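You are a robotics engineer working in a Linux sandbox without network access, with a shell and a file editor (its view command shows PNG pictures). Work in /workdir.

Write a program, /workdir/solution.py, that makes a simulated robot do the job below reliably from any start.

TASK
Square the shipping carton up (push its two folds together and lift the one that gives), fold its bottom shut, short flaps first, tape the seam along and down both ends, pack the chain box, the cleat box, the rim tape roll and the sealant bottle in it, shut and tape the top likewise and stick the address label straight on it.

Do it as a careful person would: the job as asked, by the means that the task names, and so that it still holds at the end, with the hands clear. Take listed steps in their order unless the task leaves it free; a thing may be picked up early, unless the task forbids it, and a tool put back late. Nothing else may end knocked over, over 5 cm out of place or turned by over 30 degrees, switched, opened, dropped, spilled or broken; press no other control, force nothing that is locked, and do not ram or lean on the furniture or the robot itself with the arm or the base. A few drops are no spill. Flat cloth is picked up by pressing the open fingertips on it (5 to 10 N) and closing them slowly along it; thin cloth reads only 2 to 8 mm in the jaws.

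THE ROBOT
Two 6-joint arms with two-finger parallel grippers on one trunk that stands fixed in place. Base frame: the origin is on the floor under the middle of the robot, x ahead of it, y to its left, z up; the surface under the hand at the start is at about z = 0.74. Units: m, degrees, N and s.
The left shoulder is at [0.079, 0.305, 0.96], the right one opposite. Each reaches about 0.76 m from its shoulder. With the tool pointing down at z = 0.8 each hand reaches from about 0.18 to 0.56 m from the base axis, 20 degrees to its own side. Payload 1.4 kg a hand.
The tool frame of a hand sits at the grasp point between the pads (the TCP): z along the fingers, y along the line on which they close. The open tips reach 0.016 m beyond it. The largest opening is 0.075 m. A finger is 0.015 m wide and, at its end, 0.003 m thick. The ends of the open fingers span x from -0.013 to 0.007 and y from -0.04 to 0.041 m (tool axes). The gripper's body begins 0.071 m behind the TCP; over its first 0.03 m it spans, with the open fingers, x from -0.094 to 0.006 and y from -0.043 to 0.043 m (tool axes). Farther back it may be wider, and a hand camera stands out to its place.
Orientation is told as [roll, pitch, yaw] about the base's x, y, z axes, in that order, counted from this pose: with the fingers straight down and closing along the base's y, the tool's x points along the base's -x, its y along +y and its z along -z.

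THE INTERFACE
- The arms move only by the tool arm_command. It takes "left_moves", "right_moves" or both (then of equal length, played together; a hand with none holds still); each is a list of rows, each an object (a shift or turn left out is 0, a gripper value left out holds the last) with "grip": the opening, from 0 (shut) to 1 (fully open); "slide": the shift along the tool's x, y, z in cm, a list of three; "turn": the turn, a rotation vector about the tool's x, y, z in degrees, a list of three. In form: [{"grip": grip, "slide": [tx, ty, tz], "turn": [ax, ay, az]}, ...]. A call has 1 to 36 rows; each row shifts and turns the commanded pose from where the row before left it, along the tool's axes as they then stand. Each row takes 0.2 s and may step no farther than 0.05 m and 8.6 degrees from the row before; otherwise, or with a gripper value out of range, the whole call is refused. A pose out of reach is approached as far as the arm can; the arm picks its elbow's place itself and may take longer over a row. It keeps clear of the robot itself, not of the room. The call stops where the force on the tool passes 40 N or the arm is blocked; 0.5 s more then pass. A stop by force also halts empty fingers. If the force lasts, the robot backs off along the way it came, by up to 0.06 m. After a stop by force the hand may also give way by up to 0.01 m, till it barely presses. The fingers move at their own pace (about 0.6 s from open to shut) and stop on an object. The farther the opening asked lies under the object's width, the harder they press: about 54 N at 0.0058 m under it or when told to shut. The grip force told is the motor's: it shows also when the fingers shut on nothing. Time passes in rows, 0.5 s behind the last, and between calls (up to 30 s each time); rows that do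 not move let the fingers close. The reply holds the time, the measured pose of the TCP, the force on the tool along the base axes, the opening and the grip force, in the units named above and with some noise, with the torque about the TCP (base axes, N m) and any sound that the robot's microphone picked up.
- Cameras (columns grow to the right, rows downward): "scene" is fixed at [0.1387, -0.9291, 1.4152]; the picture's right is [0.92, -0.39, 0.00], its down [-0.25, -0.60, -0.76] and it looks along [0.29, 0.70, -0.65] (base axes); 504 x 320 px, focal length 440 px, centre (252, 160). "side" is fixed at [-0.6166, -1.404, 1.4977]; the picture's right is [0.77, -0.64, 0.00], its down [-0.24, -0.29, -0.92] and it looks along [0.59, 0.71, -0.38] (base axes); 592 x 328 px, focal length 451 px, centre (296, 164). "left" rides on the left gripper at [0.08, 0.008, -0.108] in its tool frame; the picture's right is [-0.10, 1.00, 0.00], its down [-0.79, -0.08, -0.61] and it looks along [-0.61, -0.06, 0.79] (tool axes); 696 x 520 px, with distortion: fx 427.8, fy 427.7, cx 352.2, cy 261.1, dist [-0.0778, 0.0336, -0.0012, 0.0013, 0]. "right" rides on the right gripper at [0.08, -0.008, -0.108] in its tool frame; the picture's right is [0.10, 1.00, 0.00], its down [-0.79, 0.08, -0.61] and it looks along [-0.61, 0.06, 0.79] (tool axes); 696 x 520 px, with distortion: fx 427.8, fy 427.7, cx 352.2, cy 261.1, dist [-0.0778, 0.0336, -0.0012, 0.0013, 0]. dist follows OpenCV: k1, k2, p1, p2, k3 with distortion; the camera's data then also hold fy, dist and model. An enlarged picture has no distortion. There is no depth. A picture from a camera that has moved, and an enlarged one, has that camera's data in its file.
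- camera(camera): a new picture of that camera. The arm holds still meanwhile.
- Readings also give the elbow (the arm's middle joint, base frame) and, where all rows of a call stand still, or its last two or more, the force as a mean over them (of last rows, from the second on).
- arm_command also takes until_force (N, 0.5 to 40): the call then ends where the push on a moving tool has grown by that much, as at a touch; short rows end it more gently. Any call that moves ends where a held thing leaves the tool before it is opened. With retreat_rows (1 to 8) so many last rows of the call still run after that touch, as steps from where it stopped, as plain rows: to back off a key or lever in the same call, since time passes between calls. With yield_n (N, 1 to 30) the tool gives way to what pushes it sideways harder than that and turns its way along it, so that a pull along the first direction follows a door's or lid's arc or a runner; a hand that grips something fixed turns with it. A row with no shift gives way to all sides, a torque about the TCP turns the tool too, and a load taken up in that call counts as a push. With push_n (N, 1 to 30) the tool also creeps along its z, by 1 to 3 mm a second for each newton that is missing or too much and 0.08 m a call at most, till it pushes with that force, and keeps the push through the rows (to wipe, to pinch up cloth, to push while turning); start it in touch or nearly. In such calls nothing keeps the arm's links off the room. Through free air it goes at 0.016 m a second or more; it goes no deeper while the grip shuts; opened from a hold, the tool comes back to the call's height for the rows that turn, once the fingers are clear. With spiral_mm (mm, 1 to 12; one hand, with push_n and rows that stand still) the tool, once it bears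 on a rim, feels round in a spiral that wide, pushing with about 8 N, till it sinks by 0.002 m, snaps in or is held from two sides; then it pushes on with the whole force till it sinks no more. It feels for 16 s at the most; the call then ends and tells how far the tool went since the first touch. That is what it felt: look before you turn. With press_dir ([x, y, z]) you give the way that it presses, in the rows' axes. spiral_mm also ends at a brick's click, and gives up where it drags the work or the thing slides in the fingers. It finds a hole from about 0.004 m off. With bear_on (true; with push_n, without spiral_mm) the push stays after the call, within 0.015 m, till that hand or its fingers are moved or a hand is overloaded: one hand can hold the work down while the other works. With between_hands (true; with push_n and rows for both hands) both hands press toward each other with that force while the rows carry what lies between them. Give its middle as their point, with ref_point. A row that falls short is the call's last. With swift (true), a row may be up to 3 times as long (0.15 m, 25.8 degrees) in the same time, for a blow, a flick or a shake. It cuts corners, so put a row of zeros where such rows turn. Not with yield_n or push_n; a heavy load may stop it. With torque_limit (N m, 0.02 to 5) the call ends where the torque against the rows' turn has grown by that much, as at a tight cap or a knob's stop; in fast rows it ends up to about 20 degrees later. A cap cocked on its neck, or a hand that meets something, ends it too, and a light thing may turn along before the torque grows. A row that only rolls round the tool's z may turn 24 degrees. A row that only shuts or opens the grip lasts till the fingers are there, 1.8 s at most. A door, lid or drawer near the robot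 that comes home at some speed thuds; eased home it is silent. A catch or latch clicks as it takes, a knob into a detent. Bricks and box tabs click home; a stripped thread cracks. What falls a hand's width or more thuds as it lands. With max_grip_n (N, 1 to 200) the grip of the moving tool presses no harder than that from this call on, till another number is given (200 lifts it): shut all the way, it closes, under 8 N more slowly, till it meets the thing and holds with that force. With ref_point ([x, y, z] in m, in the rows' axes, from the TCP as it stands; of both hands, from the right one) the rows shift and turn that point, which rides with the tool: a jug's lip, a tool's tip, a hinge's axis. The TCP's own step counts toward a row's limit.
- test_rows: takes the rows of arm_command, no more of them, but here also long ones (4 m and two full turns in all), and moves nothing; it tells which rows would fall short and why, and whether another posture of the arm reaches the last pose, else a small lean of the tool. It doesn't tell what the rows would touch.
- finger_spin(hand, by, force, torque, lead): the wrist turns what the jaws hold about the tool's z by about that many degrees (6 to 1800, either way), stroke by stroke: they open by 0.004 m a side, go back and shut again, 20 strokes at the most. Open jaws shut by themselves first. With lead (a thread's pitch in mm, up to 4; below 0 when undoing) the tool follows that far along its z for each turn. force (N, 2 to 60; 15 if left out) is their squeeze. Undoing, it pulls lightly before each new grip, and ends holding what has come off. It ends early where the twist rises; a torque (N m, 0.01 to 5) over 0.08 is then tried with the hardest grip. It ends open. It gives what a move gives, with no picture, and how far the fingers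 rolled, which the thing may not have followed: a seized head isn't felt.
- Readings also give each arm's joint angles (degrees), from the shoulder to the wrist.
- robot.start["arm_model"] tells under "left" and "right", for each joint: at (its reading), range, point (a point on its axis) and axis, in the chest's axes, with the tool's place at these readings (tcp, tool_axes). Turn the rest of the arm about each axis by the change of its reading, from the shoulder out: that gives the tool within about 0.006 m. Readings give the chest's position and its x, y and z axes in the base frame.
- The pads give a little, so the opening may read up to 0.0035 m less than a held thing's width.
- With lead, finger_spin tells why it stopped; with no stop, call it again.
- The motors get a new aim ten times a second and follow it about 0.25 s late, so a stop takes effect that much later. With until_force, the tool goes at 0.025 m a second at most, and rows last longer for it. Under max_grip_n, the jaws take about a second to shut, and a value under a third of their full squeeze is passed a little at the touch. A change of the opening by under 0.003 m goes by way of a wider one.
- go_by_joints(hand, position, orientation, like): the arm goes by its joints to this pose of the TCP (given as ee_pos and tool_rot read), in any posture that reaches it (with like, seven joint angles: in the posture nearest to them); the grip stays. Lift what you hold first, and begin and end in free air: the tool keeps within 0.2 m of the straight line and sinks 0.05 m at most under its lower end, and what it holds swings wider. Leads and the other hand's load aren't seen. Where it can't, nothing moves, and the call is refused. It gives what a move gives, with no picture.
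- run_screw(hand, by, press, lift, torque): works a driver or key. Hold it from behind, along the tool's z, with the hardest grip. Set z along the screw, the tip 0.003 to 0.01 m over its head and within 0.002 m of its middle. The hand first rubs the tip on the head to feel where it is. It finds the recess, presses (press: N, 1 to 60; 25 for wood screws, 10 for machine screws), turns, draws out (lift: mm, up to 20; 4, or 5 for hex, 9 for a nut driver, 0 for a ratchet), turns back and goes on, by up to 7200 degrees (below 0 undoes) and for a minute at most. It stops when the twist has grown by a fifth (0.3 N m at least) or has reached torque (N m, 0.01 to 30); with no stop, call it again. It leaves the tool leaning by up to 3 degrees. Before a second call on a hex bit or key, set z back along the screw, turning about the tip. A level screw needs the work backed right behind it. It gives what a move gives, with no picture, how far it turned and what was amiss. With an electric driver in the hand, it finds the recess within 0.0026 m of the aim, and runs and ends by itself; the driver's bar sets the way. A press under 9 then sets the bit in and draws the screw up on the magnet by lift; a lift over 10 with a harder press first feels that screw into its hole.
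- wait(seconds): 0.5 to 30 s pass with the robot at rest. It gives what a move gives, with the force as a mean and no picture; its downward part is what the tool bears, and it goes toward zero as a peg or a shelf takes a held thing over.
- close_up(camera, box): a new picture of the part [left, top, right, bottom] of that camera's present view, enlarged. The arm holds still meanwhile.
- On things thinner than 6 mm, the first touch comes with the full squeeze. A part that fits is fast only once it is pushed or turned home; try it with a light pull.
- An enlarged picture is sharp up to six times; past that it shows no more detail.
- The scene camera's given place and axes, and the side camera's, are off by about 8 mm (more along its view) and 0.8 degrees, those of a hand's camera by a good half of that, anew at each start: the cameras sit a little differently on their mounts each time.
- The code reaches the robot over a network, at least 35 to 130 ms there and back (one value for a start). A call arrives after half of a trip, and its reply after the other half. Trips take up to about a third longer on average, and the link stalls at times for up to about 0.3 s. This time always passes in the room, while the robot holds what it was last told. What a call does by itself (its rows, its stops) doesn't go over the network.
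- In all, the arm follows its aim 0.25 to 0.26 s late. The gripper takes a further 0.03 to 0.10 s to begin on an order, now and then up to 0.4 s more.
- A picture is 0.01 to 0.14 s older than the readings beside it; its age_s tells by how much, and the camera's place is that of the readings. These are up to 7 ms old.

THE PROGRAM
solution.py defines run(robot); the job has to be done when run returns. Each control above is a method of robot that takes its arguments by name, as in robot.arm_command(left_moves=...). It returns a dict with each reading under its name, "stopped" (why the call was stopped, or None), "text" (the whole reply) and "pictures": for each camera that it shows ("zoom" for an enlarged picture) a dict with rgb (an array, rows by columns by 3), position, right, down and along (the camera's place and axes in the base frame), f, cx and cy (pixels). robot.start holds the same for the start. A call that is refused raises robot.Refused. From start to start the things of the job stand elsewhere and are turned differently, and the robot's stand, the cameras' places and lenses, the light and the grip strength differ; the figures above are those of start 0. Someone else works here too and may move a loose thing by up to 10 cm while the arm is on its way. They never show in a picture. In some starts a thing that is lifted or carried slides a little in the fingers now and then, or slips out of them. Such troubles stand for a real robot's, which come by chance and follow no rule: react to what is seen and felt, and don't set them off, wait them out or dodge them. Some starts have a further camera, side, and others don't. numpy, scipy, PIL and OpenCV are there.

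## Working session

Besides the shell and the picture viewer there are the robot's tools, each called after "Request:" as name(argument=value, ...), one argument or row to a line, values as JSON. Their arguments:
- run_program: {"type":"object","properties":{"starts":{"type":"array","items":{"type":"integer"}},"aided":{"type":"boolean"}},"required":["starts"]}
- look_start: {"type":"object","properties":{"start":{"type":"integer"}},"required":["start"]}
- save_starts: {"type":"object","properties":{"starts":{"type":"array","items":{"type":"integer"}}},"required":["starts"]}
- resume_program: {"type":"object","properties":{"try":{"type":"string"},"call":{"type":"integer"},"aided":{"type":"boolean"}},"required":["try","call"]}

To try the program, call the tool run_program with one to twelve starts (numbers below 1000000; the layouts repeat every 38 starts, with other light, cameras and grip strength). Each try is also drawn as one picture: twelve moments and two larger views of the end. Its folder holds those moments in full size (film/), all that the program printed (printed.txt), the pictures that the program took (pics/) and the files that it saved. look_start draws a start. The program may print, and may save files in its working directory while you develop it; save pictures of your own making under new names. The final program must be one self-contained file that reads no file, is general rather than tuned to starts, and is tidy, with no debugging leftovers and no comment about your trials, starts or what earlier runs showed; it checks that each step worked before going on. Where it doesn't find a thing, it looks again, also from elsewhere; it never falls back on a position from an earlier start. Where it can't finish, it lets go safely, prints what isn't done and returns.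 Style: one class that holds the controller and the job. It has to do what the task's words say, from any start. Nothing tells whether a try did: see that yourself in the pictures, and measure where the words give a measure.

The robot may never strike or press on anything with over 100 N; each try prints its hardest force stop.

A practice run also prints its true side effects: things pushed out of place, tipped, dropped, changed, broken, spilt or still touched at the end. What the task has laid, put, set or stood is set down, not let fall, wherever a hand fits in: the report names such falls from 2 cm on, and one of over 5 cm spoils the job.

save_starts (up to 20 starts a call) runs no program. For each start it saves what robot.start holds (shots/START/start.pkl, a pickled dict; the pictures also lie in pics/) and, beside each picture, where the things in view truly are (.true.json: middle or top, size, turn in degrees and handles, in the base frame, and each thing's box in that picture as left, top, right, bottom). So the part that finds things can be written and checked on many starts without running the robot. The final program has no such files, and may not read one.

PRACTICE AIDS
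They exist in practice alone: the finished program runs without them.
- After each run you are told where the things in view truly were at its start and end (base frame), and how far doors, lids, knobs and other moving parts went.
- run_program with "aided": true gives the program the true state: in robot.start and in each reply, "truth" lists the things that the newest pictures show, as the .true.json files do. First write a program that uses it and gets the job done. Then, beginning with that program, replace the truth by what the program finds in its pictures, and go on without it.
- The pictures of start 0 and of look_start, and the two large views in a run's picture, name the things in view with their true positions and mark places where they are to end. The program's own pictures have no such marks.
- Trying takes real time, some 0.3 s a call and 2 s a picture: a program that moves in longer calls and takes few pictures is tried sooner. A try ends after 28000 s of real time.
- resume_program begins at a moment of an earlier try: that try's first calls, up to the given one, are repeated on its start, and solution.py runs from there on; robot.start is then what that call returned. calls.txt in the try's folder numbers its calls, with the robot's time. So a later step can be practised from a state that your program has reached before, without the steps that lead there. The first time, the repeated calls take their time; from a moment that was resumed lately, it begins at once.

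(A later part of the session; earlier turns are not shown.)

```bash
cd /workdir; ls; wc -l job.py dev.py off.py
```

```text
__pycache__
dev.py
geo.py
job.py
kin.py
l.sh
last.sh
lib.py
lib2.py
log.txt
mont.py
off.py
pics
py
runs
s.sh
shots
show.sh
solution.py
start0
study1.py
study2.py
study3.py
study4.py
tmp
vis.py
  872 job.py
  111 dev.py
   18 off.py
 1001 total
```

```bash
cd /workdir; sed -n 1,420p job.py
```

```text
"""Erects a shipping carton, tapes its bottom, packs it, tapes its top and labels it."""
import itertools
from types import SimpleNamespace

import cv2
import numpy as np
from scipy.ndimage import gaussian_filter1d
from scipy.spatial.transform import Rotation

X, Y, Z = np.eye(3)
HANDS = ('left', 'right')
SIDE = {'left': 1, 'right': -1}
NONE = np.zeros(3)

# Arm: link lengths, joint ranges and joint stiffness (N m per radian).
UPPER, FORE, WRIST, PALM, ASIDE, CRANK = 0.264, 0.2521, 0.074, 0.1663, 0.044, 13.77
LOW = np.array([-148., -88, 2, -88, 2, -118])
HIGH = np.array([173., 118, 175, 88, 178, 118])
STIFFNESS = np.array([80., 80, 80, 10, 10, 10])
TRAIL = 13.5
DOWN = np.diag([-1., 1, -1])
TIP = np.array([-0.003, 0, 0.016])

# Carton: half length and half width between the walls' middles, wall height, flap length.
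LONG, SHORT, WALL, FLAP, BOARD = 0.105, 0.0765, 0.106, 0.075, 0.003
TABLE = 0.74
SPOT, SEAM = np.array([0.41, -0.15, TABLE]), 135

# How the hands lean (see tool, told from the seam) while they fold the flaps, by the flaps' angle.
SHORT_LEANS = {'left': {0: (-40, 0, 0), 100: (-48, 0, 0), 150: (-24, -2, 0)},
               'right': {0: (12, 33, 136), 100: (22, 18, 136), 135: (26, 16, 148), 150: (20, 15, 152)}}
LONG_LEANS = {'left': {0: (-46, -26, -26), 90: (-42, -22, -26)}, 'right': {0: (5, 48, 130), 90: (5, 47, 145)}}
PIVOT_LEANS = {'left': (-50, 0, -45), 'right': (24, 42, 0)}

# Standing up: share of the way and of the turn, lift, tilt of the carton, pitch of the hand.
STANDING_UP = ((0, 0, 0, 0, 30), (0.05, 0, 0, 15, 33), (0.25, 0.1, 0.01, 30, 42), (0.6, 0.5, 0.015, 42, 53),
               (1, 1, 0.012, 52, 63), (1, 1, 0, 62, 68), (1, 1, 0, 78, 74), (1, 1, 0, 90, 80))
# Laying down: the fingertips' place across the seam, their height, their squeeze and their distance from the walls.
LAYING_DOWN = ((-0.04, 0.118, 0), (-0.04, 0.118, 6), (-0.03, 0.17, 6), (-0.015, 0.2, 6), (0.015, 0.195, 6), (0.03, 0.116, 6),
               (0.03, 0.118, 0), (0.03, 0.13, 0, 0.03))

# Goods: half sizes, weight, and how far under their top the fingertips take them.
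GOODS = {'chain box': (np.array([0.0525, 0.025, 0.014]), 2, 0.014), 'cleat box': (np.array([0.035, 0.0225, 0.013]), 0.8, 0.013),
         'rim tape roll': (np.array([0.028, 0.028, 0.0135]), 0.3, 0.013), 'sealant bottle': (np.array([0.018, 0.018, 0.037]), 0.6, 0.032)}
# How they go in: the fingertips' place along and across the seam, the hand's lean and turn, and the grip's offset from the middle.
PACKING = {'chain box': (0.036, 0.022, 15, -13, -0.003), 'cleat box': (-0.058, 0.008, 18, 175, 0),
           'rim tape roll': (0.043, -0.04, 6, 83, 0.001), 'sealant bottle': (-0.012, -0.048, 3, 88, 0.001)}
HANDOVER = np.array([0.33, 0.06, TABLE])

# Tape gun, in its own axes (x from the handle to the roller, z up as it lies): where it is held, its roller and its bulk.
GUN_GRASP, ROLLER, ROLLER_RADIUS = np.array([-0.07, -0.017, 0]), np.array([0.1415, -0.051, 0]), 0.012
GUN_HOLD = Rotation.from_euler('xy', [180, -25], degrees=True).as_matrix()
GUN_BALLS = np.array([[-0.14, -0.017, 0, 0.02], [-0.11, -0.017, 0, 0.02], [-0.04, -0.017, 0, 0.02], [0.036, 0.009, 0, 0.058],
                      [0.1, -0.025, 0, 0.03], [0.1415, -0.051, -0.016, 0.015], [0.1415, -0.051, 0.016, 0.015]])

# Colours: hue angle and its leeway, and half of the usual strength, in the plane of log(red / green) and log(blue / green).
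COLOURS = {'brown': (-55, 20, 0.26), 'yellow': (-79, 12, 0.7), 'red': (-3, 25, 0.55), 'blue': (140, 28, 0.4), 'green': (-150, 30, 0.35)}
# How far a camera's model may be off: joints (degrees), mount (mm and degrees) and the arm's base (mm).
ARM_DOUBT = np.array([0.4, 0.6, 0.5, 2.5, 1.5, 3, 3, 3, 3, 0.3, 0.3, 0.3, 6, 6, 6])
FIXED_DOUBT = np.array([0, 0, 0, 0, 0, 0, 10, 10, 10, 0.7, 0.7, 0.7, 0, 0, 0])


def unit(v):
    return np.asarray(v, float) / np.linalg.norm(v)


def sin(degrees):
    return np.sin(np.radians(degrees))


def cos(degrees):
    return np.cos(np.radians(degrees))


def heading(azimuth):
    return np.array([cos(azimuth), sin(azimuth), 0.])


def azimuth(v):
    return np.degrees(np.arctan2(v[1], v[0]))


def wrap(angle, period=360):
    return (angle + period / 2) % period - period / 2


def cross(a, b):
    return np.array([a[1] * b[2] - a[2] * b[1], a[2] * b[0] - a[0] * b[2], a[0] * b[1] - a[1] * b[0]])


def spin(vector):
    """Rotation matrix for a rotation vector in degrees."""
    return cv2.Rodrigues(np.radians(np.asarray(vector, float)))[0]


def turn(axis, degrees):
    return spin(unit(axis) * degrees)


def turn_between(a, b):
    """Rotation vector, in degrees and in the axes of a, that takes frame a to frame b."""
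    return Rotation.from_matrix(a.T @ b).as_rotvec(degrees=True)


def frame(z, x):
    z = unit(z)
    x = unit(x - z * np.dot(x, z))
    return np.column_stack([x, cross(z, x), z])


def tool(bearing, along, across, camera):
    """Tool axes: the fingers lean along a bearing and to the right of it; the camera's side is turned from it."""
    lean = heading(bearing) * along + heading(bearing - 90) * across
    return spin(cross(lean, Z)) @ frame(-Z, heading(bearing + camera))


def blend(table, key):
    """The row of a table {key: values} at this key, interpolated."""
    return [np.interp(key, list(table), column) for column in zip(*table.values())]


def forward(hand, q):
    """Joint points, joint axes, TCP and tool axes for six joint angles."""
    side = SIDE[hand]
    out = heading(-side * q[0])
    across = np.array([-out[1], out[0], 0])
    upper, fore, wrist = (out * sin(a) + Z * cos(a) for a in (q[1], q[1] + q[2] - CRANK, q[1] + q[2] + q[3]))
    base = np.array([0.06, 0.3 * side, 0.96])
    shoulder = base + 0.02 * out
    elbow = shoulder + UPPER * upper
    pitch = elbow + FORE * fore
    yaw = pitch + WRIST * wrist
    axis = cross(across, wrist)
    z = wrist * sin(q[4]) - side * across * cos(q[4])
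    x = axis * cos(q[5]) - side * cross(z, axis) * sin(q[5])
    return (np.array([base, shoulder, elbow, pitch, yaw, yaw]),
            np.array([-side * Z, across, across, across, -side * axis, -side * z]),
            yaw + PALM * z + ASIDE * x, np.column_stack([x, cross(z, x), z]))


def inverse(hand, tcp, axes):
    """Joint angles for a pose of the TCP, and how many degrees they keep from their limits."""
    side = SIDE[hand]
    x, z = axes[:, 0], axes[:, 2]
    yaw = tcp - ASIDE * x - PALM * z - [0.06, 0.3 * side, 0.96]
    out = unit([yaw[0], yaw[1], 0])
    across = np.array([-out[1], out[0], 0])
    wrist = unit(z - across * (z @ across))
    pitch = yaw - WRIST * wrist
    ahead, up = pitch @ out - 0.02, pitch[2]
    span = np.hypot(ahead, up)
    bend = np.arccos(np.clip((span ** 2 - UPPER ** 2 - FORE ** 2) / (2 * UPPER * FORE), -1, 1))
    lean = np.degrees(np.arctan2(ahead, up) - np.arctan2(FORE * np.sin(bend), UPPER + FORE * np.cos(bend)))
    elbow = np.degrees(bend) + CRANK
    axis = cross(across, wrist)
    q = np.array([-side * azimuth(out), lean, elbow, wrap(azimuth([wrist[2], wrist @ out]) - lean - elbow),
                  90 + side * np.degrees(np.arcsin(z @ across)), -side * azimuth([axis @ x, cross(axis, x) @ z])])
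    stretch = np.degrees(bend) - 15 - 1000 * max(span - UPPER - FORE, 0)
    return q, min((q - LOW).min(), (HIGH - q).min(), stretch)


def hand_balls(opening):
    """Balls (x, y, z, radius in tool axes) that fill the gripper; the first 24 are the fingers."""
    balls = []
    for s in (1, -1):
        y = s * opening / 2
        balls += [np.linspace([0.001, y + s * 0.005, -0.004, 0.004], [-0.006, y + s * 0.012, -0.065, 0.012], 5),
                  np.linspace([-0.03, y + s * 0.005, 0, 0.004], [-0.088, y + s * 0.012, -0.055, 0.012], 6),
                  [[-0.04, y + s * 0.012, -0.05, 0.012]]]
    balls += [np.linspace([-0.012, y, -0.075, 0.016], [-0.083, y, -0.075, 0.016], 4) for y in (-0.03, 0, 0.03)]
    balls += [np.linspace([-0.046, 0, -0.11, 0.031], [-0.046, 0, -0.18, 0.031], 3), [[-0.085, 0, -0.098, 0.016]],
              np.linspace([0, 0, -0.124, 0.007], [0.06, 0, -0.124, 0.007], 4), [[0.085, 0, -0.121, 0.02]]]
    return np.vstack(balls)


def arm_balls(hand, q, held):
    """The balls of the hand (held, in tool axes), the wrist and the forearm in the base frame."""
    points, joint_axes, tcp, axes = forward(hand, q)
    motor = points[4] + np.outer([0.04, 0.068], SIDE[hand] * joint_axes[4])
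    return np.vstack([np.c_[tcp + held[:, :3] @ axes.T, held[:, 3]], np.c_[motor, [0.035] * 2],
                      np.c_[np.linspace(points[3], points[2], 6), [0.045] * 6]])


def box_gaps(balls, boxes):
    """How far each ball is from the nearest of the boxes (centres, axes, half sizes)."""
    centres, axes, halves = boxes
    out = np.abs((balls[None, :, :3] - centres[:, None]) @ axes) - halves[:, None]
    return (np.linalg.norm(np.maximum(out, 0), axis=2) + np.minimum(out.max(2), 0)).min(0) - balls[:, 3]


def ball_gap(a, b):
    return (np.linalg.norm(a[:, None, :3] - b[None, :, :3], axis=2) - a[:, 3:] - b[:, 3]).min()


def block(x, y, z):
    return np.array(list(itertools.product(x, y, z)), float)


def drum(radius, z, x=0., y=0.):
    return np.array([[x + radius * cos(a), y + radius * sin(a), end] for end in z for a in range(0, 360, 20)])


def flat_shape():
    """The flat carton from the middle of its lower long wall; x runs to the right fold."""
    layers = (((-0.105, 0.105), 0.128, 0), ((0.105, 0.255), 0.124, 0.0035), ((-0.105, 0.045), 0.124, 0.0045), ((0.045, 0.255), 0.128, 0.0095))
    return [part for (a, b), tip, z in layers
            for part in (block((a, b), (-0.053, 0.053), (z, z + BOARD)), block((a + BOARD, b - BOARD), (-tip, tip), (z, z + BOARD)))], []


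def carton_shape(foot, skew, sway, *angles):
    """The open carton on flaps of length foot, x along the seam; angles of the left and right short and long flaps."""
    ends, sides = X * LONG, (Y * cos(skew) + X * sin(skew)) * SHORT
    corners = np.array([ends * a * (1 + BOARD / 2 / LONG) + sides * b * (1 + BOARD / 2 / SHORT) for a in (1, -1) for b in (1, -1)])
    top = Y * sway + Z * (foot + WALL + 0.001)
    parts = [np.vstack([corners, corners + Y * sway + Z * foot, corners + top])]
    for angle, out, edge, low in zip(angles, (ends, -ends, -sides, sides), (sides, sides, ends, ends), (0.004, 0.004, 0, 0)):
        along, normal = Z * cos(angle) - unit(out) * sin(angle), unit(out) * cos(angle) + Z * sin(angle)
        parts.append(top - Z * low + out + block((-1, 1), (0, FLAP), (-BOARD / 2, BOARD / 2)) @ np.array([edge - unit(edge) * BOARD, along, normal]))
    return parts, []


def bottle_shape():
    return ([drum(0.0105, (0.023, 0.037)), drum(0.018, (0.005, 0.011)), drum(0.018, (-0.031, -0.026))],
            [drum(0.018, (-0.037, -0.031)), drum(0.018, (-0.026, 0.005)), np.vstack([drum(0.018, (0.011, 0.015)), drum(0.011, [0.023])])])


# What can be found in pictures: its colour, and a function that gives its convex parts of that colour and its other parts.
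SHAPES = {
    'flat carton': ('brown', flat_shape), 'carton': ('brown', carton_shape), 'sealant bottle': ('green', bottle_shape),
    'chain box': ('blue', lambda: ([block(*np.outer(GOODS['chain box'][0], (-1, 1)))], [])),
    'cleat box': ('red', lambda: ([block(*np.outer(GOODS['cleat box'][0], (-1, 1)))], [])),
    'rim tape roll': ('yellow', lambda: ([drum(0.028, (-0.0135, 0.0135))], [])),
    'tape gun': ('red', lambda: ([block((-0.1535, -0.026), (-0.028, -0.006), (-0.018, 0.018)), drum(0.034, (0.024, 0.026), 0.036, 0.009)],
                                 [drum(0.055, (-0.025, 0.024), 0.036, 0.009)])),
    'address label': ('white', lambda: ([block((-0.038, 0.038), (-0.057, 0.057), [0])], [block((-0.06, 0.06), (-0.034, 0.084), (-0.075, 0))]))}


def axes_of(pose):
    """A pose is x, y, z, yaw, pitch and roll, and then whatever else the thing's shape depends on."""
    return spin(Z * pose[3]) @ spin(Y * pose[4]) @ spin(X * pose[5])


def solids(name, pose):
    """The corners of a thing's parts in the base frame, and for each part its range of them and whether it has the thing's colour."""
    painted, plain = SHAPES[name][1](*pose[6:])
    ends = np.cumsum([0, *map(len, painted + plain)])
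    return pose[:3] + np.vstack(painted + plain) @ axes_of(pose).T, [(a, b, i < len(painted)) for i, (a, b) in enumerate(zip(ends, ends[1:]))]


def pixels(view, place, points):
    """Where points show in a view whose camera has this place and these axes."""
    seen = (points - place[0]) @ place[1]
    x, y = np.moveaxis(seen[..., :2] / np.maximum(seen[..., 2:], 0.01), -1, 0)
    k1, k2, p1, p2 = view.distortion
    r = np.minimum(x * x + y * y, 2)
    gain = 1 + k1 * r + k2 * r * r
    return np.stack([x * gain + 2 * p1 * x * y + p2 * (r + 2 * np.minimum(x * x, 2)),
                     y * gain + 2 * p2 * x * y + p1 * (r + 2 * np.minimum(y * y, 2))], -1) * view.focal + view.centre


def sample(image, spots):
    """The image at these places (rows of them); nothing outside it."""
    return cv2.remap(image, spots.astype(np.float32), None, cv2.INTER_LINEAR)


def paint(image, spots, value):
    cv2.fillConvexPoly(image, cv2.convexHull(np.clip(spots * 16, -1e6, 1e6).round().astype(np.int32)), value, shift=4)


def render(size, spots, corners, parts, eye):
    """A picture with 2 where a thing shows its colour, 1 where it shows its other parts and 0 elsewhere."""
    image = np.zeros(size, np.uint8)
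    for a, b, painted in sorted(parts, key=lambda part: -np.linalg.norm(corners[part[0]:part[1]].mean(0) - eye)):
        paint(image, spots[a:b], 1 + painted)
    return image


def colour_map(view, colour):
    """From 0 to 1, how much each pixel has this colour."""
    if colour == 'white':
        return np.clip(0.5 + np.log(view.rgb.mean(2, dtype=np.float32) / view.brightness + 0.01), 0, 1)
    hue, leeway, half = COLOURS[colour]
    red, blue = view.tint.astype(np.float32)
    along, aside = red * float(cos(hue)) + blue * float(sin(hue)), blue * float(cos(hue)) - red * float(sin(hue))
    return np.clip(along / (2 * half), 0, 1) * np.clip(3 - 2.5 * np.abs(aside) / (np.abs(along) * float(np.radians(leeway)) + 0.03), 0, 1)


Trouble = RuntimeError


class Packer:
    """The controller of both arms and the steps of the job."""

    def __init__(self, robot):
        self.robot = robot
        self.reading = robot.start
        self.errors = {camera: np.zeros(15) for camera in robot.start['pictures']}
        self.point = {hand: TIP for hand in HANDS}
        self.load = {hand: (0, NONE) for hand in HANDS}
        self.cargo = {hand: np.zeros((0, 4)) for hand in HANDS}
        self.things = {}
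        self.carton = None
        self.flaps = {}
        self.random = np.random.default_rng(0)
        self.sent = {hand: self.read_pose(hand) for hand in HANDS}
        self.goal = {hand: (*self.pose(hand), NONE) for hand in HANDS}

    # ---- arms ----

    def call(self, control, **arguments):
        reply = getattr(self.robot, control)(**arguments)
        if 'left_ee_pos' in reply:
            self.reading = reply
        return reply

    def read_pose(self, hand):
        turned = Rotation.from_euler('xyz', self.reading[hand + '_tool_rot'], degrees=True)
        return np.array(self.reading[hand + '_ee_pos']), turned.as_matrix() @ DOWN

    def opening(self, hand):
        return self.reading[hand + '_grip_width']

    def joints(self, hand):
        return inverse(hand, *self.read_pose(hand))[0] + self.errors[hand][:6]

    def place(self, hand, q):
        """Working point and tool axes at these joint angles."""
        _, _, tcp, axes = forward(hand, q)
        return tcp + self.errors[hand][12:] / 1000 + axes @ self.point[hand], axes

    def pose(self, hand):
        return self.place(hand, self.joints(hand))

    def solve(self, hand, point, axes):
        return inverse(hand, point - axes @ self.point[hand] - self.errors[hand][12:] / 1000, axes)

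    def margin(self, hand, poses):
        return min(self.solve(hand, *pose[:2])[1] for pose in poses)

    def work_with(self, hand, point):
        """Makes another point, given in tool axes, the one that poses refer to."""
        at, axes, force = self.goal[hand]
        self.goal[hand] = (at + axes @ (point - self.point[hand]), axes, force)
        self.point[hand] = point

    def levers(self, hand, q):
        """Joint torques per newton at the working point, and those that bear the load."""
        points, joint_axes, tcp, axes = forward(hand, q)
        weight, centre = self.load[hand]
        return (np.cross(joint_axes, tcp + axes @ self.point[hand] - points),
                np.cross(joint_axes, tcp + axes @ centre - points)[:, 2] * weight)

    def aim(self, hand, point, axes, force):
        """The pose to command so that the soft joints hold the hand here, pressing with force."""
        q, _ = self.solve(hand, point, axes)
        levers, bearing = self.levers(hand, q)
        q = q - self.errors[hand][:6] + np.clip(np.degrees((levers @ force + bearing) / STIFFNESS), -TRAIL, TRAIL)
        return forward(hand, np.clip(q, LOW + 1, HIGH - 1))[2:]

    def felt(self, hand):
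        """The force with which the hand presses, from how far its joints trail the command."""
        q = self.joints(hand)
        levers, bearing = self.levers(hand, q)
        trail = inverse(hand, *self.sent[hand])[0] + self.errors[hand][:6] - q
        trust = 1 / np.array([0.4, 0.6, 0.6, 0.12, 0.08, 0.05])
        return np.linalg.lstsq(levers * trust[:, None], (np.radians(trail) * STIFFNESS - bearing) * trust, rcond=None)[0]

    @staticmethod
    def between(starts, ends, step, swing):
        """Cuts the ways of the hands from one pose and force to the next into equally many pieces."""
        turns = {hand: turn_between(starts[hand][1], ends[hand][1]) for hand in ends}
        count = max(max(np.linalg.norm(ends[hand][0] - starts[hand][0]) / step, np.linalg.norm(turns[hand]) / swing,
                        np.linalg.norm(ends[hand][2] - starts[hand][2]) / 3) for hand in ends)
        count = max(int(np.ceil(count - 1e-6)), 1)
        return [{hand: (starts[hand][0] * (1 - a) + ends[hand][0] * a,
                        starts[hand][1] @ spin(turns[hand] * a),
                        starts[hand][2] * (1 - a) + ends[hand][2] * a) for hand in ends}
                for a in np.arange(1, count + 1) / count]

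    def move(self, ways, step=0.03, swing=7, grip=None, **options):
        """Plays lists of (point, axes, force) for one or both hands; tells whether nothing stopped it."""
        rows = {hand: [] for hand in ways}
        for stage in zip(*ways.values()):
            ends = {hand: (np.asarray(s[0], float), s[1], np.asarray(s[2], float) if len(s) > 2 else NONE)
                    for hand, s in zip(ways, stage)}
            for piece in self.between(self.goal, ends, step, swing):
                self.goal.update(piece)
                aims = {hand: (*self.aim(hand, *piece[hand]), NONE) for hand in ways}
                for row in self.between({hand: (*self.sent[hand], NONE) for hand in ways}, aims, 0.049, 8.5):
                    for hand, (tcp, axes, _) in row.items():
                        before, before_axes = self.sent[hand]
                        rows[hand].append({'slide': (before_axes.T @ (tcp - before) * 100).tolist(),
                                           'turn': turn_between(before_axes, axes).tolist()})
                        self.sent[hand] = tcp, axes
        for hand, opening in (grip or {}).items():
            rows[hand][0]['grip'] = opening
        for first in range(0, max(map(len, rows.values())), 36):
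            moves = {hand + '_moves': rows[hand][first:first + 36] for hand in ways}
            if self.call('arm_command', **moves, **options)['stopped']:
                self.recover(ways)
                return False
        return True

    def recover(self, hands):
        """After a stop, works out from the motors' effort where the hands are now commanded to be."""
        self.call('wait', seconds=1)
        for hand in hands:
            q = inverse(hand, *self.read_pose(hand))[0]
            points, joint_axes, tcp, _ = forward(hand, q)
            effort = (np.cross(joint_axes, tcp - points) @ self.reading[hand + '_wrist_force']
                      + joint_axes @ self.reading[hand + '_ft_torque'])
            self.sent[hand] = forward(hand, q - np.degrees(effort / STIFFNESS))[2:]
            self.goal[hand] = (*self.pose(hand), self.felt(hand))

    def go(self, hand, point, axes=None, force=NONE, **options):
        return self.move({hand: [(point, self.goal[hand][1] if axes is None else axes, force)]}, **options)

    def shift(self, hand, by, **options):
        point, axes, force = self.goal[hand]
        return self.go(hand, point + by, axes, force, **options)
```

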